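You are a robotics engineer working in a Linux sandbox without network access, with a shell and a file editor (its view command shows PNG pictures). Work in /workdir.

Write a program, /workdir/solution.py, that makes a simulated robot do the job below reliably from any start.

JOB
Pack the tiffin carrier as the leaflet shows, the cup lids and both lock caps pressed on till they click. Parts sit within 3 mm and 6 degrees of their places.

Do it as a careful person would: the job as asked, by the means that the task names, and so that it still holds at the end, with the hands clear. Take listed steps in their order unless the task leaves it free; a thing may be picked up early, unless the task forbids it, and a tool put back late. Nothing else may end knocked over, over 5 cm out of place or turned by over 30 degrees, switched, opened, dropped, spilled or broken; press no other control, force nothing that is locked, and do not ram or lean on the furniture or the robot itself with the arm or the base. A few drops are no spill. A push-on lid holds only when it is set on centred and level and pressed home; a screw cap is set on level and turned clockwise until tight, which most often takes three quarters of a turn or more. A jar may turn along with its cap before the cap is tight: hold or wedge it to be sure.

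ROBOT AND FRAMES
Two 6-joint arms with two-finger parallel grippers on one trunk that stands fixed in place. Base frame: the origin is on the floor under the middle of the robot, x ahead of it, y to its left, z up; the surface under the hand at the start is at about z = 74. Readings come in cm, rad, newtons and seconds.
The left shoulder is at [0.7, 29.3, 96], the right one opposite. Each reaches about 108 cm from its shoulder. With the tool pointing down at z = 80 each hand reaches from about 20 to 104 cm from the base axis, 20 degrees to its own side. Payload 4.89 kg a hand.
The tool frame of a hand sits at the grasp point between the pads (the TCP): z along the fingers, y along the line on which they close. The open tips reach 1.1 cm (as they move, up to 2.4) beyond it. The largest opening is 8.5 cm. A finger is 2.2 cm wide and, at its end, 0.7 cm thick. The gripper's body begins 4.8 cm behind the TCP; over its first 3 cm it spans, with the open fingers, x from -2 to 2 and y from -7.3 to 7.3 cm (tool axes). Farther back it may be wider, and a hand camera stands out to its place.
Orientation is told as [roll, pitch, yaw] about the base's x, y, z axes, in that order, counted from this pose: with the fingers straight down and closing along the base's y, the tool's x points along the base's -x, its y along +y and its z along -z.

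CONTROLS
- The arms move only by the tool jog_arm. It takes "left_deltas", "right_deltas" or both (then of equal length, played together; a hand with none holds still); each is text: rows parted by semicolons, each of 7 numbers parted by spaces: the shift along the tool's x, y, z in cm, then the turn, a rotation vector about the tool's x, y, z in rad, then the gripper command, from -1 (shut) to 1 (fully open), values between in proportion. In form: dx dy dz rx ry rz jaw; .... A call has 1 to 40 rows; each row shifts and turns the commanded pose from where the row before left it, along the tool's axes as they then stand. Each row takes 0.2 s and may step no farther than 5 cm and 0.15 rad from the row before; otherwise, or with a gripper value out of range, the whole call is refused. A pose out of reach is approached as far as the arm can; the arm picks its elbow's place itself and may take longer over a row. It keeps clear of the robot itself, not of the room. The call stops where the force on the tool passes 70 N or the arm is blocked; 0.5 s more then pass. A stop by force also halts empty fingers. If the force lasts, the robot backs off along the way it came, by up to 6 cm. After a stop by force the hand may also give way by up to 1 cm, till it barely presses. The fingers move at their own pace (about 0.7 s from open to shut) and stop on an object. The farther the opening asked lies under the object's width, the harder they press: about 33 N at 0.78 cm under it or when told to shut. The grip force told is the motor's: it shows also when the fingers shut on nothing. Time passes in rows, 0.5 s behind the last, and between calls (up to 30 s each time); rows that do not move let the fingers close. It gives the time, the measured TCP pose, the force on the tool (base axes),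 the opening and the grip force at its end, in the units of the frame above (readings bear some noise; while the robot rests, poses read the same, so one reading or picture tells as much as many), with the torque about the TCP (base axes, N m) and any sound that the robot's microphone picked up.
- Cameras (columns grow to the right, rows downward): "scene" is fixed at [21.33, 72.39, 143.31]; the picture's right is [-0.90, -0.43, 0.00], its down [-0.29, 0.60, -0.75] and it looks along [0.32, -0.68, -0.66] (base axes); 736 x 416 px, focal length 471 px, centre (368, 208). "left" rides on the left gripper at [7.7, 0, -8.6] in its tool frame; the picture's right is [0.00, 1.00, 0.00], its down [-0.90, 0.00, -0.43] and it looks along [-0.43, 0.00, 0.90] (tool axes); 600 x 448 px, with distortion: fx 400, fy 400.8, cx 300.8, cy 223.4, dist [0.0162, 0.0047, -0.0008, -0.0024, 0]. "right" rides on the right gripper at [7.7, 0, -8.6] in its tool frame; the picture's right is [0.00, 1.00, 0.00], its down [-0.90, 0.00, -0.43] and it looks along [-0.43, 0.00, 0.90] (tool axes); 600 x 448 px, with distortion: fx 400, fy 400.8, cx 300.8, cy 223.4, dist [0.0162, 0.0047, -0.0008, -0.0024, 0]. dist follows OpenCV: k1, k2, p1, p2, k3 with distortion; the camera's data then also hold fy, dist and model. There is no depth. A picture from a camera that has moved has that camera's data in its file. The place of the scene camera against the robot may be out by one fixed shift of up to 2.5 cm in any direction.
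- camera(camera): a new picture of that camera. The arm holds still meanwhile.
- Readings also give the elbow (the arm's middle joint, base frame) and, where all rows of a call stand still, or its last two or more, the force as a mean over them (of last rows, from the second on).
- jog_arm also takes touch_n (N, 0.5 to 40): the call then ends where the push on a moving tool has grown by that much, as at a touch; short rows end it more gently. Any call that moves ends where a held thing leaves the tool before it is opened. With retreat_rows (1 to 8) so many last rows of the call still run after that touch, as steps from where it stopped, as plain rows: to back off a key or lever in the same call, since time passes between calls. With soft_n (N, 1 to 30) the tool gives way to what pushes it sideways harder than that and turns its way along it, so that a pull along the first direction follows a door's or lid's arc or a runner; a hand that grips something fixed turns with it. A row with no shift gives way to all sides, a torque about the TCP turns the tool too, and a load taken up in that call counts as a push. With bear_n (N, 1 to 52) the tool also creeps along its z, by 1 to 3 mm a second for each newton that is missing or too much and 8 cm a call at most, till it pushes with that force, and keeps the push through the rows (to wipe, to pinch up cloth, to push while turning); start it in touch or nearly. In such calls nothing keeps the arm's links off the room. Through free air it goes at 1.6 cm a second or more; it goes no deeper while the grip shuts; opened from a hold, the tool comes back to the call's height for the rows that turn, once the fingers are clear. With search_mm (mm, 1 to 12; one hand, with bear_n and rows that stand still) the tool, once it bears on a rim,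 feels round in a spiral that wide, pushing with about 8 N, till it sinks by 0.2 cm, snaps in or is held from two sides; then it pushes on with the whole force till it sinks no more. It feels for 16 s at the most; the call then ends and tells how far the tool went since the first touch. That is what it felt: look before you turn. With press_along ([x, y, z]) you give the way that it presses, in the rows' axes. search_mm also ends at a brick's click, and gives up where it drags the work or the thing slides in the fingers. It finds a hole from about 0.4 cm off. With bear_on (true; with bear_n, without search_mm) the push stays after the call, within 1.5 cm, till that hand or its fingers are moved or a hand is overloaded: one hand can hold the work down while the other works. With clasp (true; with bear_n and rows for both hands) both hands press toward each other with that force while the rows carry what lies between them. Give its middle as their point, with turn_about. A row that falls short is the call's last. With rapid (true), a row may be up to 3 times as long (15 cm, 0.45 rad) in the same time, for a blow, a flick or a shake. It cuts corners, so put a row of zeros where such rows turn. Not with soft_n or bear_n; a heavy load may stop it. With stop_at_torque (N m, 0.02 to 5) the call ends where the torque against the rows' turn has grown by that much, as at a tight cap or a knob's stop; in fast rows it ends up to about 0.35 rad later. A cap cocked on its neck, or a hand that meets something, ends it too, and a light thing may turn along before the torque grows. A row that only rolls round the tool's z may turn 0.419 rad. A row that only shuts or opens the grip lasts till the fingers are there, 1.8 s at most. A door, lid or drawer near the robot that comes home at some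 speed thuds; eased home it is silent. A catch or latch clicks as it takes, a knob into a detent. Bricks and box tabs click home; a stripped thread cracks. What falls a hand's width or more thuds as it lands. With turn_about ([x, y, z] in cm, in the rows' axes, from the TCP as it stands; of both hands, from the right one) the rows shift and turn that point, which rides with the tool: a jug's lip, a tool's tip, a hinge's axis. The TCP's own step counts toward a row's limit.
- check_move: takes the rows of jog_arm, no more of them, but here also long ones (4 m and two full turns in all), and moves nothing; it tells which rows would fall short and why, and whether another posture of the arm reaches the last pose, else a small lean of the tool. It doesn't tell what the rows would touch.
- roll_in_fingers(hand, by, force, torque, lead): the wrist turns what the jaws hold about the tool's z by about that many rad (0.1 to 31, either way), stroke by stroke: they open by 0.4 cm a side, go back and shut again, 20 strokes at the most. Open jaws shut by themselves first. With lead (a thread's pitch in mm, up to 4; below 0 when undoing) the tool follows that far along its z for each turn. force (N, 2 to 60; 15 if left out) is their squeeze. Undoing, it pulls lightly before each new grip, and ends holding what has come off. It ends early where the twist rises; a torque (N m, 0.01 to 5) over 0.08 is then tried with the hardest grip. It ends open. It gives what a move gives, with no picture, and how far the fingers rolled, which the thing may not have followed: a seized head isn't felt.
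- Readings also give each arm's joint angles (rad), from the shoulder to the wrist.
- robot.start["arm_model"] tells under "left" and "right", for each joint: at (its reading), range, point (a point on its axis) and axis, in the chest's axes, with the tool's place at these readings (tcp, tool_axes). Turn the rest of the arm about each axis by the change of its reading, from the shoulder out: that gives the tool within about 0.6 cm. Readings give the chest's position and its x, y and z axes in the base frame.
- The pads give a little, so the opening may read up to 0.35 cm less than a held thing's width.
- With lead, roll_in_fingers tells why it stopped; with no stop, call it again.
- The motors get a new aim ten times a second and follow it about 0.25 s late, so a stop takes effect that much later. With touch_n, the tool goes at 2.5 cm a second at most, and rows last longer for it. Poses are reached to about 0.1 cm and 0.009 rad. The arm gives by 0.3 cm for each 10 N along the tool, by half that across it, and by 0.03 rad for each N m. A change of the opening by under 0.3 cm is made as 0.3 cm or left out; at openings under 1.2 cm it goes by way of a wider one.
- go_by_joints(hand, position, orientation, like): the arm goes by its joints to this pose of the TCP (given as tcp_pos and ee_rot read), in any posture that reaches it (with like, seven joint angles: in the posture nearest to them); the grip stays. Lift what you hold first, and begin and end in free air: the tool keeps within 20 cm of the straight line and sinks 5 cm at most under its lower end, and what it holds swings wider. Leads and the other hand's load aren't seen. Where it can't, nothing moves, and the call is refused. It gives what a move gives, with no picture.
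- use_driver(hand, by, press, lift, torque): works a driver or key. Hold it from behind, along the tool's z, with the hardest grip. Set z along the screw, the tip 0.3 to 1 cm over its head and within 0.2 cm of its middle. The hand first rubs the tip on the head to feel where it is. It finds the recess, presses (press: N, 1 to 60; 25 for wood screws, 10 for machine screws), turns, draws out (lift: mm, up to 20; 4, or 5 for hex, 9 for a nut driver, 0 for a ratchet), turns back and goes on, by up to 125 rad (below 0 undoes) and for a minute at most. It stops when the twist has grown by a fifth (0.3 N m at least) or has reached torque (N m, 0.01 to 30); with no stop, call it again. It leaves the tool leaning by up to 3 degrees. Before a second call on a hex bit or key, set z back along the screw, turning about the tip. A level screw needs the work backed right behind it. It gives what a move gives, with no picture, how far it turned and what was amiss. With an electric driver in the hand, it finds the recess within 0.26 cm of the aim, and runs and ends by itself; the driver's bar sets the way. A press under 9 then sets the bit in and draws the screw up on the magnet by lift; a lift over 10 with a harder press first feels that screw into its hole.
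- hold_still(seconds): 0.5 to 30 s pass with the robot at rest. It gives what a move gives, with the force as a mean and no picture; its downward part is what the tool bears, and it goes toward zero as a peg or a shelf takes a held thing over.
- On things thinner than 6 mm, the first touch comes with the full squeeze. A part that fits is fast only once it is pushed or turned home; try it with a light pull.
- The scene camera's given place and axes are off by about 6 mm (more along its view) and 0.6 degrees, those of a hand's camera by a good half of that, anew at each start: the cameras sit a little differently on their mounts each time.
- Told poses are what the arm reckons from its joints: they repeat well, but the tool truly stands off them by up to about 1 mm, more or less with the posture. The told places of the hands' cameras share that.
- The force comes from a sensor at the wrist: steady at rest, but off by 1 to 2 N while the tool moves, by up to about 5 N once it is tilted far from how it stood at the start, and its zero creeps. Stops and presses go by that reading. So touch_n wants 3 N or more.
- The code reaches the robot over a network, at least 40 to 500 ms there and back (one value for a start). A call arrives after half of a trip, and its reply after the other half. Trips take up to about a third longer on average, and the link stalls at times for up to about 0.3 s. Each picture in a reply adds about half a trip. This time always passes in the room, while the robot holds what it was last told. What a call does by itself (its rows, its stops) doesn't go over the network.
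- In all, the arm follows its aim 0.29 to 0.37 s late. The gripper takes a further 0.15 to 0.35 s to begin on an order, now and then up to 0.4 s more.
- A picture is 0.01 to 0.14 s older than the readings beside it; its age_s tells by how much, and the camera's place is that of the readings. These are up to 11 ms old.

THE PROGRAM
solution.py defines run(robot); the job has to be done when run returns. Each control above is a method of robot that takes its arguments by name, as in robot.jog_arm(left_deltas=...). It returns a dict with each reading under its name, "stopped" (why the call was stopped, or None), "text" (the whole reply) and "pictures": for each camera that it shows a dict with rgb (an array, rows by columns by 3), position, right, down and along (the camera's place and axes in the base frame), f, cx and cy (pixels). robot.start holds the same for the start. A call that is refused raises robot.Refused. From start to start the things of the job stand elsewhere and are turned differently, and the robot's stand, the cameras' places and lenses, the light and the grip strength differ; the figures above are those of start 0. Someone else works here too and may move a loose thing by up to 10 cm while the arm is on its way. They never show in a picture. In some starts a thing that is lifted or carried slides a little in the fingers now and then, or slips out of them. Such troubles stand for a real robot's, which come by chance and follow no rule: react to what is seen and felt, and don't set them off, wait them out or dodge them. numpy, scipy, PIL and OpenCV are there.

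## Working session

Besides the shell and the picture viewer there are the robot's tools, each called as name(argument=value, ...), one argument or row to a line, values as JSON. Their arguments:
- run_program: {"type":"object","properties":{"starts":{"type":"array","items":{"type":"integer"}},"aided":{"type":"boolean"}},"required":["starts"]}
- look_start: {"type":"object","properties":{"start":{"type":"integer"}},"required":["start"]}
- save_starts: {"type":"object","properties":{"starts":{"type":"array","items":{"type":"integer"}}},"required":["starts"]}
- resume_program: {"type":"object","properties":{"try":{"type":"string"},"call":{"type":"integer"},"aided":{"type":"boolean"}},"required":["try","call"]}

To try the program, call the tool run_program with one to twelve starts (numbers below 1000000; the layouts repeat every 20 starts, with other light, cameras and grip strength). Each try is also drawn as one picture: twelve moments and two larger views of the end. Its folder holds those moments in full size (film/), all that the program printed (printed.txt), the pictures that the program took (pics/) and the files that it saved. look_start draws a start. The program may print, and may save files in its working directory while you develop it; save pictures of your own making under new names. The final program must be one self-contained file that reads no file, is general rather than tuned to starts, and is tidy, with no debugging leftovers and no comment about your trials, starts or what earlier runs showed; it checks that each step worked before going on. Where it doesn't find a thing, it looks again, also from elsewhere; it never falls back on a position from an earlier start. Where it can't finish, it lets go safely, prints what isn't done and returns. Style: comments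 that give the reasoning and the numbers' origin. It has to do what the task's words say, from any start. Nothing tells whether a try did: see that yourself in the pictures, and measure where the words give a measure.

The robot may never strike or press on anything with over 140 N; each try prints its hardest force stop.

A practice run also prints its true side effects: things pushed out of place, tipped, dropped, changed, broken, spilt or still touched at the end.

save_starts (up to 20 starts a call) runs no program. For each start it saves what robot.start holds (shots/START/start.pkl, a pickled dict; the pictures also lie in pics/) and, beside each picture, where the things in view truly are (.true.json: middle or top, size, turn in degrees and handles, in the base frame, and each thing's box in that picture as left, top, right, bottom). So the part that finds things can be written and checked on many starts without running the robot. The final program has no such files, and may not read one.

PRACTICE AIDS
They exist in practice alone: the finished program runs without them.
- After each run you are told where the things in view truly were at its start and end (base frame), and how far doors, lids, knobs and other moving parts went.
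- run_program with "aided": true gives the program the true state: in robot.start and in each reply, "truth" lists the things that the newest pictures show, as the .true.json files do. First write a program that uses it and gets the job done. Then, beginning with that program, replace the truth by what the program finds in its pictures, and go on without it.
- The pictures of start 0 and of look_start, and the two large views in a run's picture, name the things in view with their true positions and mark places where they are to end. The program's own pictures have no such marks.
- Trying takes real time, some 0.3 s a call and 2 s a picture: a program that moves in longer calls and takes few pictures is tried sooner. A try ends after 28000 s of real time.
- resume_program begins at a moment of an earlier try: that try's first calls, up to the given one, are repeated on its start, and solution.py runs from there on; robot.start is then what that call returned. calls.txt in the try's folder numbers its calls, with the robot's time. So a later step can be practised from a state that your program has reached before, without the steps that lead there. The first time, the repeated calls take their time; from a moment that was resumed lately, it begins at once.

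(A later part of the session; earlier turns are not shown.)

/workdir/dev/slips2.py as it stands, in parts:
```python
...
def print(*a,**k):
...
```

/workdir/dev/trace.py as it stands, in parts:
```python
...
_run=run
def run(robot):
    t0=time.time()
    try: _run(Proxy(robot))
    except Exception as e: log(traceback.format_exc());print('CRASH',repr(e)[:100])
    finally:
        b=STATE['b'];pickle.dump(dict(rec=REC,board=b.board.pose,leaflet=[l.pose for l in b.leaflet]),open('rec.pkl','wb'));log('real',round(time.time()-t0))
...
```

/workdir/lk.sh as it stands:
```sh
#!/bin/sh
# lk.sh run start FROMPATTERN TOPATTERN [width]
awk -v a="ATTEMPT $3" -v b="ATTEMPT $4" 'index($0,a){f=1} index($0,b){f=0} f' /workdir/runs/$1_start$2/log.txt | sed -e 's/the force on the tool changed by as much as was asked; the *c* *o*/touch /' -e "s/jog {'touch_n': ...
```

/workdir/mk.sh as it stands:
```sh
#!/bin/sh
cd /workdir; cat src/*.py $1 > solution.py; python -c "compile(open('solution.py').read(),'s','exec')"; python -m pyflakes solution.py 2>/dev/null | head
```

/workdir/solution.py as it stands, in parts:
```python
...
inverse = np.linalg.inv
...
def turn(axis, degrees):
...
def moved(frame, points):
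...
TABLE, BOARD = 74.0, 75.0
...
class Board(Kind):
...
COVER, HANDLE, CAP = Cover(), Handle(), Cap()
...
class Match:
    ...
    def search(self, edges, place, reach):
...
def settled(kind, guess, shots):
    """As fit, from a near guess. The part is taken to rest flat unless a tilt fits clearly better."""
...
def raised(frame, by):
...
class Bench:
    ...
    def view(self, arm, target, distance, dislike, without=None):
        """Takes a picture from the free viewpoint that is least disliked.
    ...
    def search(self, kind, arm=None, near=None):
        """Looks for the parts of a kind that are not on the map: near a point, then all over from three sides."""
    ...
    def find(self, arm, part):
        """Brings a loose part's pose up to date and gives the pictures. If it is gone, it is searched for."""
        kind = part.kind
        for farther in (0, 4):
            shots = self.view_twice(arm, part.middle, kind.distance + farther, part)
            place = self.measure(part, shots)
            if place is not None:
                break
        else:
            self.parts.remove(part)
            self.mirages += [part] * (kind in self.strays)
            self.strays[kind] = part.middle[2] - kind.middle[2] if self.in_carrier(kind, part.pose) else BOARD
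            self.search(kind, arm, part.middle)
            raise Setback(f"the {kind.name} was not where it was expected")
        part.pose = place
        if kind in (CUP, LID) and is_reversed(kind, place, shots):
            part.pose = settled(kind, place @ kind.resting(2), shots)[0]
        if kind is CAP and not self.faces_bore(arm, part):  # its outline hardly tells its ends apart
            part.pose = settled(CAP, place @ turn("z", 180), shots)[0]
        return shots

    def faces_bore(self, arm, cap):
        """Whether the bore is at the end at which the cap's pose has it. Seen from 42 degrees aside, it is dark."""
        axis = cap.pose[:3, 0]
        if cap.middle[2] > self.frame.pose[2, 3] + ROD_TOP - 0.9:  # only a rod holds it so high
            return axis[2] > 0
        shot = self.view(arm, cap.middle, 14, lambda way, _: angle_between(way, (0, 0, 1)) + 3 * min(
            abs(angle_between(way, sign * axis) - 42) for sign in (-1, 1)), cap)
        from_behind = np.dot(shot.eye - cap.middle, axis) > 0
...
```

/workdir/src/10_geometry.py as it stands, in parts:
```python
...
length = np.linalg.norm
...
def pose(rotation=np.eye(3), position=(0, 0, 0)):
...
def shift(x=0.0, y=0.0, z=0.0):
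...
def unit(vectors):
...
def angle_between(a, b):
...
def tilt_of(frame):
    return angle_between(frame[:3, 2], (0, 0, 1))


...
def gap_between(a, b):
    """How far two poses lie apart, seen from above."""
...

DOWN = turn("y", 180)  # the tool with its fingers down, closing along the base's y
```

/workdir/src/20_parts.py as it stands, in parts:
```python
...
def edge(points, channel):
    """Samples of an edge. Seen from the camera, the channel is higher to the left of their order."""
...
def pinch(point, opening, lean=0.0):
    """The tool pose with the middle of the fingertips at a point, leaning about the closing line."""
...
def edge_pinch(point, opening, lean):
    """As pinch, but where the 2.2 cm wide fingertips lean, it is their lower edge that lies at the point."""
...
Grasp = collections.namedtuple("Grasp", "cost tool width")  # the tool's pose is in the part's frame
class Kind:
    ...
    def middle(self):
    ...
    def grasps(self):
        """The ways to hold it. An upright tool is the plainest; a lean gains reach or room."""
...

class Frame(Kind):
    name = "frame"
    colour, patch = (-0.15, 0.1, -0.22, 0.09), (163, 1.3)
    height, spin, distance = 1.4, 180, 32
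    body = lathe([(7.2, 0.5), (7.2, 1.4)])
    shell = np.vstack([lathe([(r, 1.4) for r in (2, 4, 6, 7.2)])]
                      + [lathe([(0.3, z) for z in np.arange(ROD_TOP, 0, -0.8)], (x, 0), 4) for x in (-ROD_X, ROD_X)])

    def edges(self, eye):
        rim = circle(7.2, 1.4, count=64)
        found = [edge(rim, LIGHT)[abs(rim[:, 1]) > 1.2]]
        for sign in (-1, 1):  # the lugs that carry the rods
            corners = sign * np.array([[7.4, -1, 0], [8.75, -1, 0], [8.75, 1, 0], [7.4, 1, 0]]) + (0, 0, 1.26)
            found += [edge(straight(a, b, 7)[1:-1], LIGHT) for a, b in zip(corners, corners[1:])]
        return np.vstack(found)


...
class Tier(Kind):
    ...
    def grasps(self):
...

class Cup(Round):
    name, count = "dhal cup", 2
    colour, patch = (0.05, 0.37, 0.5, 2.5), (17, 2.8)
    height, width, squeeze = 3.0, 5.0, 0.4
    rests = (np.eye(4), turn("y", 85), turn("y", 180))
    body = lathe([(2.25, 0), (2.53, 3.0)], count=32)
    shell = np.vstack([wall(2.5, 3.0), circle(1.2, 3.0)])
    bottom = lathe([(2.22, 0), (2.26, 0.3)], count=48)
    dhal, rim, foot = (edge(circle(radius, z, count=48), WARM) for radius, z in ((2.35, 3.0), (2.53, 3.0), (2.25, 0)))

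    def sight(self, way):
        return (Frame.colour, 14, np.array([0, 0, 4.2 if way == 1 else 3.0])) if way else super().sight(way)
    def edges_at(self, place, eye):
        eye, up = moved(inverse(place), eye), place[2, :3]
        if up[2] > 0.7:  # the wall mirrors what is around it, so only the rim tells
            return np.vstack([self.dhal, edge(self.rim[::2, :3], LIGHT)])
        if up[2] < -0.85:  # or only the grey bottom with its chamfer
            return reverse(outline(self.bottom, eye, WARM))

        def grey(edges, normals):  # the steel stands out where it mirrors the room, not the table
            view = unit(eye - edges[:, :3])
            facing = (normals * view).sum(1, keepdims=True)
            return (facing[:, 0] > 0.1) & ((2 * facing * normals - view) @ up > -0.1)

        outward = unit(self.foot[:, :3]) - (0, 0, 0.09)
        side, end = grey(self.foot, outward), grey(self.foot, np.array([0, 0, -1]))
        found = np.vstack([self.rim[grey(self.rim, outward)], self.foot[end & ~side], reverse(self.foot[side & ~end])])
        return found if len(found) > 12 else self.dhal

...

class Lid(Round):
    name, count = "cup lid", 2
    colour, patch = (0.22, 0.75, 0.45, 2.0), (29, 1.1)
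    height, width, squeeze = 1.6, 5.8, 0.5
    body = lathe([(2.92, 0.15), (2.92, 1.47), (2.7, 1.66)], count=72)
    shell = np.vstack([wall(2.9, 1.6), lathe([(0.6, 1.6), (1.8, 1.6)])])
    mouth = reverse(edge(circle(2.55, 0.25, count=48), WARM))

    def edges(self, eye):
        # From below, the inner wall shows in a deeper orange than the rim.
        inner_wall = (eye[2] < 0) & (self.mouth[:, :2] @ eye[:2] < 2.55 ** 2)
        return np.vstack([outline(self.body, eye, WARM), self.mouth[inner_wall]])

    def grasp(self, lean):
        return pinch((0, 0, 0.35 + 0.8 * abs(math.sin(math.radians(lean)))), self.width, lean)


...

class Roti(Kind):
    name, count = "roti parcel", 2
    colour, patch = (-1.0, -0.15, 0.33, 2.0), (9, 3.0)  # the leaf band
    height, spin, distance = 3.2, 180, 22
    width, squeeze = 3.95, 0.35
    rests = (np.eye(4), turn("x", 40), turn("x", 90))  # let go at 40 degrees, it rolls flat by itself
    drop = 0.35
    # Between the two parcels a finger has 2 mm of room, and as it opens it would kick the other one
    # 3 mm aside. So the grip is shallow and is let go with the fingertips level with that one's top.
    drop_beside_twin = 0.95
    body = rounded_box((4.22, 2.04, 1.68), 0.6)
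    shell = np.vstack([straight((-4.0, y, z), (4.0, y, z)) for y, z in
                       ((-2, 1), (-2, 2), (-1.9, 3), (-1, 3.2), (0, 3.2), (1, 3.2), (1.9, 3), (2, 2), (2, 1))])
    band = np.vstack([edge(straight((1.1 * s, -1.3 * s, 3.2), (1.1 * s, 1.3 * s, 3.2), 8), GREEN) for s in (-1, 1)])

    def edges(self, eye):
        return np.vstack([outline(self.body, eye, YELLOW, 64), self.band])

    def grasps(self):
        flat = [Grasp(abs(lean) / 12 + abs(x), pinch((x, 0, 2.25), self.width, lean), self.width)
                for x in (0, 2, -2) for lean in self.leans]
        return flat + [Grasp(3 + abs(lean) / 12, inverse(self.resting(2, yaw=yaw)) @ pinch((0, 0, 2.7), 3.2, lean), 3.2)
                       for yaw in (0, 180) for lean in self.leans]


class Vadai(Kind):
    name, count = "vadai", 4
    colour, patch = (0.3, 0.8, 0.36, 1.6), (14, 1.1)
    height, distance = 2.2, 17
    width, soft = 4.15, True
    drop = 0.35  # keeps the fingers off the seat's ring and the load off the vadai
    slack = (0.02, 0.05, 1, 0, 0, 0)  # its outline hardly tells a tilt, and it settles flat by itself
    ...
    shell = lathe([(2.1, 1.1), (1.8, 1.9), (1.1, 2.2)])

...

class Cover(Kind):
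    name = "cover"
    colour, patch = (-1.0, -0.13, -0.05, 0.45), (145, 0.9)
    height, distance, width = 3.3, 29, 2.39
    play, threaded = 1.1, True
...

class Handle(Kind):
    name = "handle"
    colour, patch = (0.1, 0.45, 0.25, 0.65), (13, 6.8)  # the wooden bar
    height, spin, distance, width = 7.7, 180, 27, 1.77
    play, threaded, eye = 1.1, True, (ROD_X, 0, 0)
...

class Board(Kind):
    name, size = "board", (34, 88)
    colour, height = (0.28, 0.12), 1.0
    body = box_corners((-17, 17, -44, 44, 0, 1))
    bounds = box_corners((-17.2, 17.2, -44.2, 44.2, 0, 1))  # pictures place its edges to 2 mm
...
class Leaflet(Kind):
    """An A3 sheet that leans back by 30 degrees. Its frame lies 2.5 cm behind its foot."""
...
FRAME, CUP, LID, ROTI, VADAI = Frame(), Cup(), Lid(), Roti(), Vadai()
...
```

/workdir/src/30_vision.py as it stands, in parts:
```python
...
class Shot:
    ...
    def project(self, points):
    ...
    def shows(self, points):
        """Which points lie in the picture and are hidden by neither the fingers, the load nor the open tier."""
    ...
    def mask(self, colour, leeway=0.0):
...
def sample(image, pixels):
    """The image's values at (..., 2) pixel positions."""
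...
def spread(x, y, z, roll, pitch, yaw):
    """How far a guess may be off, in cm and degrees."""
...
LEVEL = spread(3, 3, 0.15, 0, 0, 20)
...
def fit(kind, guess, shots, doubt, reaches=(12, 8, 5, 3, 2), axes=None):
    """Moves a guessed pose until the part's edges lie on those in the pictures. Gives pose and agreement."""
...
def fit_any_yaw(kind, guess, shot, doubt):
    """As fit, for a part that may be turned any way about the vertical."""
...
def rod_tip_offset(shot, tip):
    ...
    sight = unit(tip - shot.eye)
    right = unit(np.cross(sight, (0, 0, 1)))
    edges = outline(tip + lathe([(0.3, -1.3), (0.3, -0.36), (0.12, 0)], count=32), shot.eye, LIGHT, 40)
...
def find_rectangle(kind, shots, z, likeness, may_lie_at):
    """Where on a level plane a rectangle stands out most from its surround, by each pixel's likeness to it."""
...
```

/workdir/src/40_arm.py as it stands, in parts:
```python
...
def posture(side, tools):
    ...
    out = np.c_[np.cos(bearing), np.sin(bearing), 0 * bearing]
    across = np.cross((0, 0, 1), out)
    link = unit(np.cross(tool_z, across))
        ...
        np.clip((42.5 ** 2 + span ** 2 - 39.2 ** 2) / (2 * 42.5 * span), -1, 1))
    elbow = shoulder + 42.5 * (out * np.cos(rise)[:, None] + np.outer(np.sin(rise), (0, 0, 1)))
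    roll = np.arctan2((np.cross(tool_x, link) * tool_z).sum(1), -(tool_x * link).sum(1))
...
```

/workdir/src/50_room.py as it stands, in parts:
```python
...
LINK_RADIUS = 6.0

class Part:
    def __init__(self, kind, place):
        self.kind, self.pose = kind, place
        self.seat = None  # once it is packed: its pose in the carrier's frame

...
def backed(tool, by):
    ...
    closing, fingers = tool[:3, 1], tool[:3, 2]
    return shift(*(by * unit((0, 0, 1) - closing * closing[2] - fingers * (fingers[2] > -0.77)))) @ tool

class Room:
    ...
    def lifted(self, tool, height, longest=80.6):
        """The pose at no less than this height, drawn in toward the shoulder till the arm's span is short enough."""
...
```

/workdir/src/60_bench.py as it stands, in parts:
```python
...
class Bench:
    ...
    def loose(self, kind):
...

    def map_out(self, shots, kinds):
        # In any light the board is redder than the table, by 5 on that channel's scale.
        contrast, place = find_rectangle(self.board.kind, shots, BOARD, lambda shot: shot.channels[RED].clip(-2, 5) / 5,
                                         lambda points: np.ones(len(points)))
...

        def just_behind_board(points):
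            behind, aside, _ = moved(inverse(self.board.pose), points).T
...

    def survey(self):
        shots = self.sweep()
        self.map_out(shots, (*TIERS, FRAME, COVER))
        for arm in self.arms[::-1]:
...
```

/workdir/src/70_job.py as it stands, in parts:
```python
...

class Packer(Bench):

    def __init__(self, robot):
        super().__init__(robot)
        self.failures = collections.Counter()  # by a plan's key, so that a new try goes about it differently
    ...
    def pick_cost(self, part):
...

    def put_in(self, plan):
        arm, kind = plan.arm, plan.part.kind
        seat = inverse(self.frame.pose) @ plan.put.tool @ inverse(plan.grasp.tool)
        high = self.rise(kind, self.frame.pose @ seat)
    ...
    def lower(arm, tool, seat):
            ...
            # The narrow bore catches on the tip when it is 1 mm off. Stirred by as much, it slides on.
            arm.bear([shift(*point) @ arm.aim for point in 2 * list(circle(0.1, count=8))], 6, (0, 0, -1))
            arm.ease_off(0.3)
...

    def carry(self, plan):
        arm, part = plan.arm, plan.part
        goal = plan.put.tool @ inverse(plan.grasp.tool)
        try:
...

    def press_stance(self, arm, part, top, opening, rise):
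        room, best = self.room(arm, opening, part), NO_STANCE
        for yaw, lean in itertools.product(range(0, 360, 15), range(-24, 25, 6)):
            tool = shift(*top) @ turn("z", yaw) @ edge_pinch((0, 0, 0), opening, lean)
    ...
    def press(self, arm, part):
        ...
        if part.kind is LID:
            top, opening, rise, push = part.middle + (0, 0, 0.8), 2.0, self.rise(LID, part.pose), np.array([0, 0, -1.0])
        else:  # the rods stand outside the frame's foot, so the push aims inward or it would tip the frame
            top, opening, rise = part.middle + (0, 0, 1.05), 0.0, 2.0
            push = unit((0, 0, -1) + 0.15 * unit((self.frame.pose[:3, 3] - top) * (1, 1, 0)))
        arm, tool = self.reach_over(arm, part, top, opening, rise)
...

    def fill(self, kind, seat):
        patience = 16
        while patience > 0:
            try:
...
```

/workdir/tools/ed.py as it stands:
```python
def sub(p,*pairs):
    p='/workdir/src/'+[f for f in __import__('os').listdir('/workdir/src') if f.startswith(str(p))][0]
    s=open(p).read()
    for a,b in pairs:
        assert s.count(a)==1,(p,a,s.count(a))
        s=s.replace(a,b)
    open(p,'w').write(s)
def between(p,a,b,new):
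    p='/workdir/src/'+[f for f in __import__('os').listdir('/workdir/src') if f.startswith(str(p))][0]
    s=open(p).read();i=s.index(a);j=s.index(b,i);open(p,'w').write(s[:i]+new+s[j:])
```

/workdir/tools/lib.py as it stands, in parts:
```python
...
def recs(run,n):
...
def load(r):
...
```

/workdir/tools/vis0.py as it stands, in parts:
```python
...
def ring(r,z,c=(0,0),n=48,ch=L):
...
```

```bash
cd /workdir; ./lk.sh 042 299 "lock cap" zzz 170 | head -90
```

```text
[623 1772s] ATTEMPT lock cap [-7.15 0. 18.65]
[627 1788s] measure lock cap [55.93 -7.2 76.03] sc 0.78 tilt 36 
[629 1795s] carry right cost 3.1 g0.0 pick 2.2/3.49 put 0.9/3.49 lean 20,45 to [64.98 3.32 93.98]
[636 1819s] picked w 1.68 gf 23.0
[639 1831s] hold [-0.04 -0.04 -0.04][0.1 -0. 0.1] sc 0.71 was now 
[641 1836s] row 11 (right: touch tcp [63.54, 0.97, 96.18] F [0.0, -1.7, -0.5] w 1.68
[641 1836s] left 1.25
[644 1841s] hold [0.01 -0.01 0.02][-0. 3.4 0.1] sc 0.79 was now 
[646 1847s] row 11 (right: touch tcp [63.51, 0.94, 96.07] F [0.2, -1.4, -1.1] w 1.68
[646 1847s] left 1.22
[649 1852s] hold [-0. -0. -0.][-0. -0. -0.] sc 0.77 was now 
[651 1857s] row 12 (right: touch tcp [63.75, 1.11, 96.0] F [0.3, -1.1, -1.0] w 1.68
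[651 1857s] left 1.16
[654 1862s] hold [-0. 0. 0.][-0. 0. -0.] sc 0.80 was now 
[654 1862s] carrier sc 0.63 n 128 d [-0.05 -0.06 0.] 0.1 err[-0.02 0.02 0.13] tilt 0/0 dyaw 0.2
[656 1867s] row 12 (right: touch tcp [63.26, 0.64, 95.99] F [-0.3, -1.2, -1.9] w 1.68
[656 1867s] left 1.15
[659 1872s] hold [-0. -0. 0.][0. 0. 0.] sc 0.79 was now 
[661 1878s] row 12 (right: touch tcp [63.54, 1.17, 96.0] F [0.0, -1.0, -0.7] w 1.68
[661 1878s] left 1.14
[664 1882s] hold [-0. -0. 0.][-0. 0. -0.] sc 0.79 was now 
[666 1888s] row 13 (right: touch tcp [63.48, 0.48, 95.97] F [-0.1, -1.4, -1.6] w 1.68
[666 1888s] left 1.11
[669 1892s] hold [0. 0. 0.][-0. 0. -0.] sc 0.78 was now 
[671 1898s] row 12 (right: touch tcp [63.29, 1.02, 96.04] F [-0.4, -1.2, -0.9] w 1.68
[671 1898s] left 1.15
[674 1903s] hold [-0. -0. -0.][0. -0. 0.] sc 0.79 was now 
[676 1908s] row 12 (right: touch tcp [63.74, 0.68, 96.04] F [-0.4, -1.9, -1.0] w 1.68
[676 1908s] left 1.19
[677 1911s] unload
[677 1911s] put_down
[680 1922s] hold [0. -0. -0.01][-0. -0. 0.1] sc 0.70 was now 
[682 1929s] row 20 (right: touch tcp [56.12, -7.3, 77.97] F [-1.7, -0.9, 0.0] w 1.68
[682 1929s] left 0.36
[685 1936s] ! carry the lock cap does not go into its place
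[685 1936s] ! attempt the lock cap does not go into its place
[685 1936s] ATTEMPT lock cap [-7.15 0. 18.65]
[685 1936s] find_carrier
[690 1957s] carrier sc 0.80 n 288 d [0.11 -0.06 -0.12] -0.1 err[0.08 -0.04 0.01] tilt 0/0 dyaw 0.1
[694 1967s] measure lock cap [56.07 -7.73 75.86] sc 0.90 tilt 0 
[696 1971s] carry left cost 5.0 g1.0 pick 2.4/3.49 put 1.6/3.49 lean 33,57 to [65.2 3.07 93.86]
[703 1991s] picked w 1.68 gf 23.0
[706 2003s] hold [-0.1 -0.06 -0.06][0.2 -0. 0.1] sc 0.66 was now 
[717 2030s] measure lock cap [64.54 2.54 93.65] sc 0.89 tilt 90 
[717 2030s] sits True [0.08 0.06 0.04]
[717 2030s] press
[722 2045s] row 11 (left: touch tcp [64.51, 2.51, 97.17] F [0.5, -0.1, 1.3] w 0.0
[722 2045s] left 0.56
[723 2047s] jog {'bear_n': 14} None tcp [64.58, 2.56, 97.15] F [-0.8, -1.0, 14.4] w 0.0
[724 2049s] jog {'bear_n': 24} None tcp [64.56, 2.56, 97.13] F [-0.5, -1.1, 24.0] w 0.0
[725 2051s] jog {'bear_n': 34} None snap tcp [64.54, 2.54, 97.03] F [-4.6, -2.5, 34.1] w 0.0
[728 2056s] ATTEMPT lock cap [8.85 0. 18.65]
[734 2078s] measure lock cap [42.51 -14.61 74.86] sc 0.72 tilt 0 
[736 2083s] plan_relay
[736 2083s] carry left cost 8.4 g6.4 pick 1.3/3.90 put 0.7/3.90 lean 0,60 to [55.83 -0.82 75.43]
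[744 2132s] picked w 2.11 gf 22.6
[744 2132s] put_down
[747 2144s] hold [-0.01 0.02 0.01][0. -0. -0.] sc 0.84 was now 
[749 2151s] row 21 (left: touch tcp [54.37, -2.33, 77.67] F [-1.7, -0.6, 0.7] w 2.11
[749 2151s] left 0.28
[752 2156s] ATTEMPT lock cap [8.85 0. 18.65]
[758 2179s] measure lock cap [55.52 -1.25 75.76] sc 0.90 tilt 0 
[760 2184s] carry left cost 5.4 g0.0 pick 4.4/3.49 put 1.0/3.49 lean 45,45 to [65.17 17.86 93.86]
[767 2210s] picked w 1.68 gf 23.3
[770 2226s] hold [-0.12 -0.05 -0.11][0.2 0. 0.2] sc 0.78 was now 
[772 2233s] row 20 (left: touch tcp [63.21, 19.84, 94.92] F [-0.5, 0.8, 0.9] w 1.68
[772 2233s] left 0.05
[773 2237s] jog {'bear_n': 6} None tcp [63.22, 19.86, 94.58] F [-2.3, 0.3, 5.8] w 1.68
[782 2262s] measure lock cap [64.69 18.53 93.71] sc 0.93 tilt 90 
[782 2262s] sits True [0.07 -0.12 0.1]
[782 2262s] press
[787 2275s] row 11 (left: touch tcp [64.65, 18.4, 97.18] F [0.9, 0.4, 1.3] w 0.0
[787 2275s] left 0.55
[788 2277s] jog {'bear_n': 14} None snap tcp [64.64, 18.41, 97.06] F [-2.4, 0.5, 11.8] w 0.0
[792 2288s] real 3946
```

```bash
cd /workdir; for n in 266 295 298; do echo == $n; ./lk.sh 042 $n vadai cover | grep -v "holds\|picked" | grep -B7 -A12 "! attempt the vadai does not" | grep "carry\|measure\|sits\|hold\|left" ; done; grep "measure" runs/042_start293/log.txt | cut -c1-130 | head -12
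```

```text
== 266
[432 1118s] carry right cost 4.1 g1.0 pick 0.0/5.55 put 3.1/4.85 lean 40,12 to [75.6 4.36 86.58]
[459 1162s] hold [0.04 -0.1 0.06][0. 0. -0.] sc 0.61 was err[0. 0.11 0.07] tilt 28/28 now err[0.01 0.01 0.] tilt 28/28
[461 1171s] hold [-0.01 -0.01 0.][-0. 0. 0.] sc 0.67 was err[0.15 -0.05 0.04] tilt 0/1 now err[0.16 -0.06 0.04] tilt 0/1
[471 1196s] measure vadai [75.52 4.62 87.37] sc 0.74 tilt 0 err[-0.08 0.12 0.07] tilt 0/0
[471 1196s] sits False [0.26 0.02 0.04]
[479 1220s] measure vadai [75.68 4.61 87.26] sc 0.72 tilt 0 err[0.08 0.11 -0.04] tilt 0/0
[479 1220s] sits False [0.23 -0.1 -0.06]
[479 1220s] carry right cost 9.2 g6.0 pick 2.7/5.55 put 0.5/4.85 lean 12,12 to [75.6 4.42 86.57]
[502 1261s] hold [0.02 -0.01 0.11][-0. -0. 0.] sc 0.90 was err[0.15 0.1 0.03] tilt 0/0 now err[0.16 0.1 -0.09] tilt 0/0
[504 1263s] hold [-0.01 0. 0.][-0. -0. 0.] sc 0.87 was err[0.2 0.14 -0.14] tilt 0/0 now err[0.2 0.15 -0.14] tilt 0/0
[514 1286s] measure vadai [75.56 4.36 87.24] sc 0.75 tilt 0 err[0.06 0.06 -0.06] tilt 0/0
== 295
[490 1265s] carry right cost 5.0 g0.5 pick 0.6/5.55 put 3.9/4.85 lean 26,6 to [77.03 -1.88 86.66]
[512 1299s] hold [-0.02 -0.02 -0.04][0. -0. 0.] sc 0.74 was err[0.34 -0.08 0.] tilt 32/31 now err[0.34 -0.1 0.05] tilt 32/31
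[514 1308s] hold [-0.01 0.03 0.06][-0. -0. -0.] sc 0.73 was err[0.18 -0.13 -0.09] tilt 0/4 now err[0.21 -0.12 -0.15] tilt 0/4
[524 1330s] measure vadai [76.98 -1.72 87.4] sc 0.76 tilt 0 err[0.18 -0.12 0.1] tilt 0/0
[524 1330s] sits False [0.23 0.04 0.01]
[533 1362s] measure vadai [76.99 -1.73 87.47] sc 0.81 tilt 12 err[0.19 -0.13 0.17] tilt 12/0
[533 1362s] sits True [0.19 0.02 0.02]
[538 1378s] measure vadai [82.21 -7.09 87.42] sc 0.87 tilt 10 err[0.11 0.01 0.12] tilt 10/0
[538 1378s] sits True [0.05 0.06 0.01]
[542 1389s] measure vadai [77.02 -7.22 87.33] sc 0.82 tilt 0 err[0.12 -0.02 0.03] tilt 0/0
== 298
[497 1328s] carry left cost 6.3 g1.0 pick 1.9/5.55 put 3.4/4.85 lean 12,12 to [72.02 7.88 86.48]
[524 1370s] hold [0.03 -0.01 0.23][-0. -0. -0.] sc 0.65 was err[0.2 -0.1 -0.06] tilt 22/12 now err[0.23 -0.08 -0.3] tilt 22/12
[527 1382s] hold [-0.02 0.01 0.06][-0. -0. -0.] sc 0.69 was err[0.12 0.1 -0.4] tilt 0/14 now err[0.12 0.11 -0.46] tilt 0/14
[538 1412s] measure vadai [71.87 7.68 87.13] sc 0.88 tilt 0 err[0.07 -0.02 -0.17] tilt 0/0
[538 1412s] sits False [-0.13 0.22 -0.15]
[546 1434s] measure vadai [71.85 7.68 87.16] sc 0.83 tilt 0 err[0.05 -0.02 -0.14] tilt 0/0
[546 1434s] sits False [-0.12 0.21 -0.11]
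[546 1434s] carry left cost 10.3 g6.0 pick 3.8/5.55 put 0.6/4.85 lean 12,12 to [72.04 7.84 86.53]
[569 1480s] hold [-0.01 -0.01 0.04][0. -0. 0.] sc 0.75 was err[0.09 0.04 -0.04] tilt 0/0 now err[0.1 0.03 -0.08] tilt 0/0
[571 1483s] hold [-0.01 0.01 0.02][-0. -0. -0.] sc 0.83 was err[0.12 0.05 -0.12] tilt 0/0 now err[0.12 0.06 -0.15] tilt 0/0
[582 1513s] measure vadai [72.01 7.75 87.22] sc 0.80 tilt 0 err[0.11 0.05 -0.08] tilt 0/0
[60 172s]   measure green tier [83.41 40.96 77.41] sc 0.92 tilt 0 err[-0.09 -0.04 -0.19] tilt 0/0 dyaw 0.3
[80 238s]   measure green tier [79.2   5.5  78.76] sc 0.87 tilt 0 err[-0.2  -0.1  -0.14] tilt 0/0 dyaw 0.6
[88 256s]   measure dhal cup [70.36 44.97 76.37] sc 0.88 tilt 0 err[-0.14 -0.03 -0.13] tilt 0/0
[108 318s]   measure dhal cup [82.52  5.52 78.06] sc 0.82 tilt 0 err[-0.18 -0.08 -0.24] tilt 0/0
[112 332s]   measure dhal cup [71.73 54.84 75.28] sc 0.88 tilt 0 err[-0.07 -0.06 -0.22] tilt 0/0
[131 393s]   measure dhal cup [75.94  5.6  78.12] sc 0.85 tilt 0 err[-0.16 -0.   -0.18] tilt 0/0
[135 405s]   measure cup lid [63.06 51.73 75.11] sc 0.88 tilt 9 err[-0.14 -0.07 -0.19] tilt 9/11
[154 464s]   measure cup lid [82.57  5.56 79.33] sc 0.86 tilt 0 err[-0.03 -0.04 -0.37] tilt 0/0
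[168 501s]   measure cup lid [63.3  40.42 75.42] sc 0.85 tilt 0 err[-0.1  -0.08 -0.38] tilt 0/0
[172 538s]   measure cup lid [63.29 40.46 75.47] sc 0.85 tilt 0 err[-0.11 -0.04 -0.33] tilt 0/0
[176 574s]   measure cup lid [63.27 40.42 75.47] sc 0.89 tilt 0 err[-0.13 -0.08 -0.33] tilt 0/0
[180 611s]   measure cup lid [63.28 40.45 75.47] sc 0.84 tilt 0 err[-0.12 -0.05 -0.33] tilt 0/0
```

```bash
cd /workdir; export OMP_NUM_THREADS=1 OPENBLAS_NUM_THREADS=1; cat > /tmp/e.py <<'E'
exec(open('tools/ed.py').read())
sub(60,('''            part.pose = settled(CAP, place @ turn("z", 180), shots)[0]
        return shots
''','''            part.pose = settled(CAP, place @ turn("z", 180), shots)[0]
        part.pose = raised(part.pose, self.sunk(part))
        return shots

    def sunk(self, part):
        """How deep a part seems to lie in the board or the table, as a camera may err by 3 mm along its view."""
        points = moved(part.pose, part.kind.body)
        over_board = (abs(moved(inverse(self.board.pose), points)[:, :2]) < np.divide(Board.size, 2) - 0.4).all(1)
        return np.clip((np.where(over_board, BOARD, TABLE) - points[:, 2]).max(), 0, 0.3)
'''))
E
python3 /tmp/e.py; ./mk.sh; cat src/00_head.py; wc solution.py; awk 'length>120' solution.py | wc -l; awk '{print length}' solution.py | sort -n | tail -3; python3 -m pyflakes solution.py 2>&1 | head; cat > /tmp/u.py <<'E'
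import ast,re,collections
s=open('/workdir/solution.py').read();t=ast.parse(s)
names=collections.Counter(re.findall(r'[A-Za-z_]\w*',re.sub(r'#.*|"""(.|\n)*?"""','',s)))
print([n for n,c in names.items() if c==1 and re.search(r'(def|class) '+n+r'\b|\b'+n+r' =[^=]|\b'+n+r', \w+ =',s)])
print(sorted(((n.end_lineno-n.lineno+1,n.name) for n in ast.walk(t) if isinstance(n,ast.FunctionDef)),reverse=True)[:8])
print([n.name for n in ast.walk(t) if isinstance(n,(ast.FunctionDef,ast.ClassDef)) and not ast.get_docstring(n) and n.end_lineno-n.lineno>7])
E
python3 /tmp/u.py
```

```text
"""Packs the tiffin carrier in the order of its leaflet.

The hand cameras map the table and are calibrated on a tier. Every part is measured again by
laying a model of its edges over two close pictures, carried by whichever arm and grasp have the
most room, set down by touch and checked in its seat. Lids and caps are pressed till they click.
A step that fails is tried again after a new look.

Lengths are in cm and poses are 4 x 4 matrices in the base frame, unless a comment says otherwise.
"""

  2151  14552 111630 solution.py
19
129
132
139
python3.13: No module named pyflakes
[]
[(37, 'attempt'), (31, 'follow'), (29, 'calibrate'), (26, 'route'), (26, 'plan_relay'), (24, 'take_hold'), (24, 'posture'), (24, 'draw_near')]
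['Frame', 'Cup', 'Lid', 'Roti', 'Vadai', 'Cover', 'Handle', 'Board', 'Part', 'Packer', 'run', 'edges_at', 'grasps', 'grasps', '__init__', '__init__', 'search', '__init__', '__init__', '__init__', 'map_out', 'survey', 'put_in', 'carry', 'press_stance', 'fill']
```

```bash
cd /workdir; awk 'length>120 {print FILENAME":"FNR": "$0}' src/*.py
```

```text
src/20_parts.py:241:         plain = super().grasps() + [Grasp(4, edge_pinch((0, 0, 0.25), self.width, lean), self.width) for lean in (45, -45)]
src/20_parts.py:425:             found.append(Grasp(abs(lean - 45) / 12 + flip / 90, pinch(tips, self.width, lean) @ turn("z", flip), self.width))
src/20_parts.py:427:         found += [Grasp(4 + abs(lean + 45) / 12 + 8 * (0.1 - x), pinch((x, 0, 0.17 - 1.1 * math.sin(math.radians(lean))), self.width, lean)
src/20_parts.py:428:                         @ turn("z", flip), self.width) for lean in (-45, -57, -33) for x in (0.1, -0.25) for flip in (0, 180)]
src/50_room.py:58:         gaps = [3.0, (corners[:, 2] - np.where(over_board, BOARD, TABLE)).min(), links[:, 2].min() - LINK_RADIUS - BOARD]
src/50_room.py:110:             yield [start @ shift(z=-6), self.lifted(start @ shift(z=-6), height), down, goal]  # out from under something
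src/60_bench.py:62:         things = [part for part in self.parts + self.leaflet + self.pins + self.to_come if part not in (without, arm.load)]
src/60_bench.py:132:             abs(angle_between(way, first.eye - target) - apart) + angle_between(way, (0, 0, 1)) / 4 - 60 * way @ face), part)
src/60_bench.py:173:         for (leeway, least), kind in itertools.product(((0, 0.75), (-0.05, 0.7), (0.07, 0.7), (0.14, 0.65), (0.22, 0.5)), kinds):
src/60_bench.py:174:             lies = itertools.product({BOARD, self.strays[kind]}, range(len(kind.rests))) if kind in self.strays else [(BOARD, 0)]
src/60_bench.py:192:             seen = np.vstack([sample(shot.tinted, shot.project(spots))[shot.shows(spots), :2] for shot in shots if shot.arm is arm])
src/60_bench.py:200:         contrast, place = find_rectangle(Leaflet(), shots, TABLE, lambda shot: shot.mask(Leaflet.colour), just_behind_board)
src/60_bench.py:223:             start = fit_any_yaw(tier.kind, fit(tier.kind, tier.pose, shots[:1], LEVEL, (30, 15, 8))[0], shots[0], LEVEL)[0]
src/60_bench.py:277:         twin = any(length(other.middle - moved(place, kind.middle)) < 1.3 for other in self.packed if other.kind is kind)
src/60_bench.py:316:         end = fit(CAP, cap.pose @ turn("z", 180 * from_behind), [shot], spread(0.3, 0.3, 0.1, 0, 0, 3), (14, 8, 5, 3))[0]
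src/60_bench.py:341:                 abs(angle_between(way, (0, 0, 1)) - 40) + 30 * np.ptp(abs(way @ place[:3, :2])) + 100 * abs(way @ taken)), tier))
src/70_job.py:87:         """Places on the board with room for the part, lying in this way, and the fingers; those both arms reach first."""
src/70_job.py:320:             cup = min((part for part in self.packed if part.kind is CUP), key=lambda cup: gap_between(cup.pose, in_tier))
src/70_job.py:342:         if kind.threaded:  # so near, only the rods or the rim can hold it at this height; the frame may have given a little
```

```bash
cd /workdir; export OMP_NUM_THREADS=1 OPENBLAS_NUM_THREADS=1; grep -c "def sunk" src/60_bench.py; cat > /tmp/e.py <<'E'
exec(open('tools/ed.py').read())
sub(20,('''        plain = super().grasps() + [Grasp(4, edge_pinch((0, 0, 0.25), self.width, lean), self.width) for lean in (45, -45)]
''','''        plain = super().grasps()
        plain += [Grasp(4, edge_pinch((0, 0, 0.25), self.width, lean), self.width) for lean in (45, -45)]
'''),
('''            found.append(Grasp(abs(lean - 45) / 12 + flip / 90, pinch(tips, self.width, lean) @ turn("z", flip), self.width))
''','''            tool = pinch(tips, self.width, lean) @ turn("z", flip)
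            found.append(Grasp(abs(lean - 45) / 12 + flip / 90, tool, self.width))
'''),
('''        found += [Grasp(4 + abs(lean + 45) / 12 + 8 * (0.1 - x), pinch((x, 0, 0.17 - 1.1 * math.sin(math.radians(lean))), self.width, lean)
                        @ turn("z", flip), self.width) for lean in (-45, -57, -33) for x in (0.1, -0.25) for flip in (0, 180)]
''','''        for lean, x, flip in itertools.product((-45, -57, -33), (0.1, -0.25), (0, 180)):
            tool = pinch((x, 0, 0.17 - 1.1 * math.sin(math.radians(lean))), self.width, lean) @ turn("z", flip)
            found.append(Grasp(4 + abs(lean + 45) / 12 + 8 * (0.1 - x), tool, self.width))
'''),
('''class Frame(Kind):
''','''class Frame(Kind):
    """A steel plate with two upright rods, over which all the rest is threaded."""

'''),
('''class Cup(Round):
''','''class Cup(Round):
    """Thin steel, so it is squeezed only lightly. It is filled with yellow dhal."""

'''),
('''class Lid(Round):
''','''class Lid(Round):
    """An orange cap that snaps over a cup's rim."""

'''),
('''class Roti(Kind):
''','''class Roti(Kind):
    """A tan block with a green band round its middle."""

'''),
('''class Vadai(Kind):
''','''class Vadai(Kind):
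    """A soft brown ring."""

'''),
('''class Cover(Kind):
''','''class Cover(Kind):
    """A green disc that is held by its knob."""

'''),
('''class Handle(Kind):
''','''class Handle(Kind):
    """A wooden bar on a steel bow, with a sleeve for each rod."""

'''),
('''class Board(Kind):
''','''class Board(Kind):
    """The brown work board. Loose parts may also lie beside it or across its edge."""

'''))
sub(50,('''        gaps = [3.0, (corners[:, 2] - np.where(over_board, BOARD, TABLE)).min(), links[:, 2].min() - LINK_RADIUS - BOARD]
''','''        floor = np.where(over_board, BOARD, TABLE)
        gaps = [3.0, (corners[:, 2] - floor).min(), links[:, 2].min() - LINK_RADIUS - BOARD]
'''),
('''            yield [start @ shift(z=-6), self.lifted(start @ shift(z=-6), height), down, goal]  # out from under something
''','''            back = start @ shift(z=-6)  # out from under something
            yield [back, self.lifted(back, height), down, goal]
'''),
('''class Part:
''','''class Part:
    """One thing on the map."""

'''))
sub(60,('''        things = [part for part in self.parts + self.leaflet + self.pins + self.to_come if part not in (without, arm.load)]
''','''        things = [part for part in self.parts + self.leaflet + self.pins + self.to_come
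                  if part not in (without, arm.load)]
'''),
('''            abs(angle_between(way, first.eye - target) - apart) + angle_between(way, (0, 0, 1)) / 4 - 60 * way @ face), part)
''','''            abs(angle_between(way, first.eye - target) - apart) + angle_between(way, UP) / 4 - 60 * way @ face), part)
'''),
('''        for (leeway, least), kind in itertools.product(((0, 0.75), (-0.05, 0.7), (0.07, 0.7), (0.14, 0.65), (0.22, 0.5)), kinds):
            lies = itertools.product({BOARD, self.strays[kind]}, range(len(kind.rests))) if kind in self.strays else [(BOARD, 0)]
''','''        rounds = ((0, 0.75), (-0.05, 0.7), (0.07, 0.7), (0.14, 0.65), (0.22, 0.5))
        for (leeway, least), kind in itertools.product(rounds, kinds):
            lies = [(BOARD, 0)]
            if kind in self.strays:
                lies = itertools.product({BOARD, self.strays[kind]}, range(len(kind.rests)))
'''),
('''            seen = np.vstack([sample(shot.tinted, shot.project(spots))[shot.shows(spots), :2] for shot in shots if shot.arm is arm])
''','''            seen = np.vstack([sample(shot.tinted, shot.project(spots))[shot.shows(spots), :2]
                              for shot in shots if shot.arm is arm])
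'''),
('''        contrast, place = find_rectangle(Leaflet(), shots, TABLE, lambda shot: shot.mask(Leaflet.colour), just_behind_board)
''','''        contrast, place = find_rectangle(Leaflet(), shots, TABLE, lambda shot: shot.mask(Leaflet.colour), behind_board)
'''),
('def just_behind_board(','def behind_board('),
('''            start = fit_any_yaw(tier.kind, fit(tier.kind, tier.pose, shots[:1], LEVEL, (30, 15, 8))[0], shots[0], LEVEL)[0]
''','''            start = fit(tier.kind, tier.pose, shots[:1], LEVEL, (30, 15, 8))[0]
            start = fit_any_yaw(tier.kind, start, shots[0], LEVEL)[0]
'''),
('''        twin = any(length(other.middle - moved(place, kind.middle)) < 1.3 for other in self.packed if other.kind is kind)
''','''        twin = any(other.kind is kind and length(other.middle - moved(place, kind.middle)) < 1.3
                   for other in self.packed)
'''),
('''        end = fit(CAP, cap.pose @ turn("z", 180 * from_behind), [shot], spread(0.3, 0.3, 0.1, 0, 0, 3), (14, 8, 5, 3))[0]
''','''        end = cap.pose @ turn("z", 180 * from_behind)
        end = fit(CAP, end, [shot], spread(0.3, 0.3, 0.1, 0, 0, 3), (14, 8, 5, 3))[0]
'''),
('''                abs(angle_between(way, (0, 0, 1)) - 40) + 30 * np.ptp(abs(way @ place[:3, :2])) + 100 * abs(way @ taken)), tier))
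''','''                abs(angle_between(way, UP) - 40) + 30 * np.ptp(abs(way @ place[:3, :2])) + 100 * abs(way @ taken)
            ), tier))
'''),
('''    def map_out(self, shots, kinds):
''','''    def map_out(self, shots, kinds):
        """Makes the map anew: the board, the leaflet and the parts of these kinds."""
'''),
('''    def survey(self):
''','''    def survey(self):
        """Maps the big parts, calibrates the cameras on one of them, and then maps everything."""
'''))
sub(10,('''DOWN = turn("y", 180)''','''UP = np.array([0, 0, 1.0])
DOWN = turn("y", 180)'''))
sub(70,('''        """Places on the board with room for the part, lying in this way, and the fingers; those both arms reach first."""
''','''        """Places on the board with room for the fingers and the part as it lies in this way; the handiest first."""
'''),
('''            cup = min((part for part in self.packed if part.kind is CUP), key=lambda cup: gap_between(cup.pose, in_tier))
            in_tier[:2, 3] = cup.pose[:2, 3]
''','''            cups = [part.pose for part in self.packed if part.kind is CUP]
            in_tier[:2, 3] = min(cups, key=lambda cup: gap_between(cup, in_tier))[:2, 3]
'''),
('''        if kind.threaded:  # so near, only the rods or the rim can hold it at this height; the frame may have given a little
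''','''        if kind.threaded:  # so near, only the rods or the rim can hold it this high, and the frame may have slid
'''),
('''class Packer(Bench):

''','''class Packer(Bench):
    """Carries out the leaflet's steps."""

'''),
('''    def put_in(self, plan):
''','''    def put_in(self, plan):
        """Sets the load into its seat in the carrier and lets go."""
'''),
('''    def carry(self, plan):
''','''    def carry(self, plan):
        """Picks and places a part. Whatever goes wrong, the hand ends empty."""
'''),
('''    def press_stance(self, arm, part, top, opening, rise):
''','''    def press_stance(self, arm, part, top, opening, rise):
        """The best way for an arm to set its fingertips on a point."""
'''),
('''    def fill(self, kind, seat):
''','''    def fill(self, kind, seat):
        """Tries till a seat is filled and checked."""
'''),
('''def run(robot):
''','''def run(robot):
    """Does the job, or lets go and prints what is left of it."""
'''))
import re,glob
for f in glob.glob('src/*.py'):
    s=open(f).read()
    if '10_' in f: s=s.replace('frame[:3, 2], (0, 0, 1))','frame[:3, 2], UP)')
    else: s=s.replace('angle_between(way, (0, 0, 1))','angle_between(way, UP)').replace('np.cross((0, 0, 1), out)','np.cross(UP, out)').replace('np.outer(np.sin(rise), (0, 0, 1))','np.outer(np.sin(rise), UP)').replace('np.cross(sight, (0, 0, 1))','np.cross(sight, UP)').replace('unit((0, 0, 1) - closing','unit(UP - closing').replace('np.array([0, 0, -1.0])','-UP').replace('np.array([0, 0, -1])','-UP').replace('unit((0, 0, -1) + 0.15','unit(-UP + 0.15').replace(', (0, 0, -1))',', -UP)')
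    open(f,'w').write(s)
E
python3 /tmp/e.py; awk 'length>120 {print FILENAME":"FNR": "$0}' src/*.py; grep -n "UP" src/*.py | cut -c1-170; cat > /tmp/a.py <<'E'
exec(open('tools/lib.py').read())
R=recs('042',293);r=[r for r in R if r['n']==172][0];s=load(r);b=s.bench
p=b.loose(LID)[0];print(p.middle,b.sunk(p),b.pick_cost(p));p.pose=raised(p.pose,b.sunk(p));print(b.pick_cost(p),len(CAP.grasps()))
E
python3 /tmp/a.py; ./mk.sh dev/trace.py
```

```text
1
src/10_geometry.py:61:    return angle_between(frame[:3, 2], UP)
src/10_geometry.py:90:UP = np.array([0, 0, 1.0])
src/20_parts.py:277:        side, end = grey(self.foot, outward), grey(self.foot, -UP)
src/20_parts.py:481:CUP_SEATS = [(0, -3.29), (0, 3.29)]
src/20_parts.py:483:GREEN_TIER = Tier("green tier", (-0.17, 0.31), ring_seats(CUP_SEATS, 2.666, 2.36))
src/20_parts.py:488:FRAME, CUP, LID, ROTI, VADAI = Frame(), Cup(), Lid(), Roti(), Vadai()
src/20_parts.py:490:KINDS = (*TIERS, FRAME, COVER, LID, CUP, ROTI, VADAI, HANDLE, CAP)  # the big ones first, as they rule out places
src/30_vision.py:220:    right = unit(np.cross(sight, UP))
src/30_vision.py:262:    shot = shots[kind is CUP]
src/30_vision.py:269:    if kind is CUP:  # its top is yellow with dhal
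src/40_arm.py:22:    across = np.cross(UP, out)
src/40_arm.py:29:    elbow = shoulder + 42.5 * (out * np.cos(rise)[:, None] + np.outer(np.sin(rise), UP))
src/50_room.py:37:    return shift(*(by * unit(UP - closing * closing[2] - fingers * (fingers[2] > -0.77)))) @ tool
src/60_bench.py:131:        first = self.view(arm, target, distance, lambda way, _: angle_between(way, UP), part)
src/60_bench.py:133:            abs(angle_between(way, first.eye - target) - apart) + angle_between(way, UP) / 4 - 60 * way @ face), part)
src/60_bench.py:304:        if kind in (CUP, LID) and is_reversed(kind, place, shots):
src/60_bench.py:322:        shot = self.view(arm, cap.middle, 14, lambda way, _: angle_between(way, UP) + 3 * min(
src/60_bench.py:351:                abs(angle_between(way, UP) - 40) + 30 * np.ptp(abs(way @ place[:3, :2])) + 100 * abs(way @ taken)
src/70_job.py:8:    (CUP, [shift(x, y, 1.8) for x, y in CUP_SEATS]),
src/70_job.py:9:    (LID, [shift(x, y, 3.8) for x, y in CUP_SEATS]),
src/70_job.py:253:            arm.bear([shift(*point) @ arm.aim for point in 2 * list(circle(0.1, count=8))], 6, -UP)
src/70_job.py:323:            cups = [part.pose for part in self.packed if part.kind is CUP]
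src/70_job.py:349:            kind in (CUP, LID) or self.carries[part] > 3 or self.plan(self.arms, [part], goal).cost > TOO_HARD)
src/70_job.py:389:            arm.bear(arm.path_to(shift(*unit(way) * min(1.5, length(way))) @ arm.aim, 0.1), 3, -UP)
src/70_job.py:395:            top, opening, rise, push = part.middle + (0, 0, 0.8), 2.0, self.rise(LID, part.pose), -UP
src/70_job.py:398:            push = unit(-UP + 0.15 * unit((self.frame.pose[:3, 3] - top) * (1, 1, 0)))
[63.3  40.42 75.42] 0.23078382868627045 inf
0.9013499041659598 44
```

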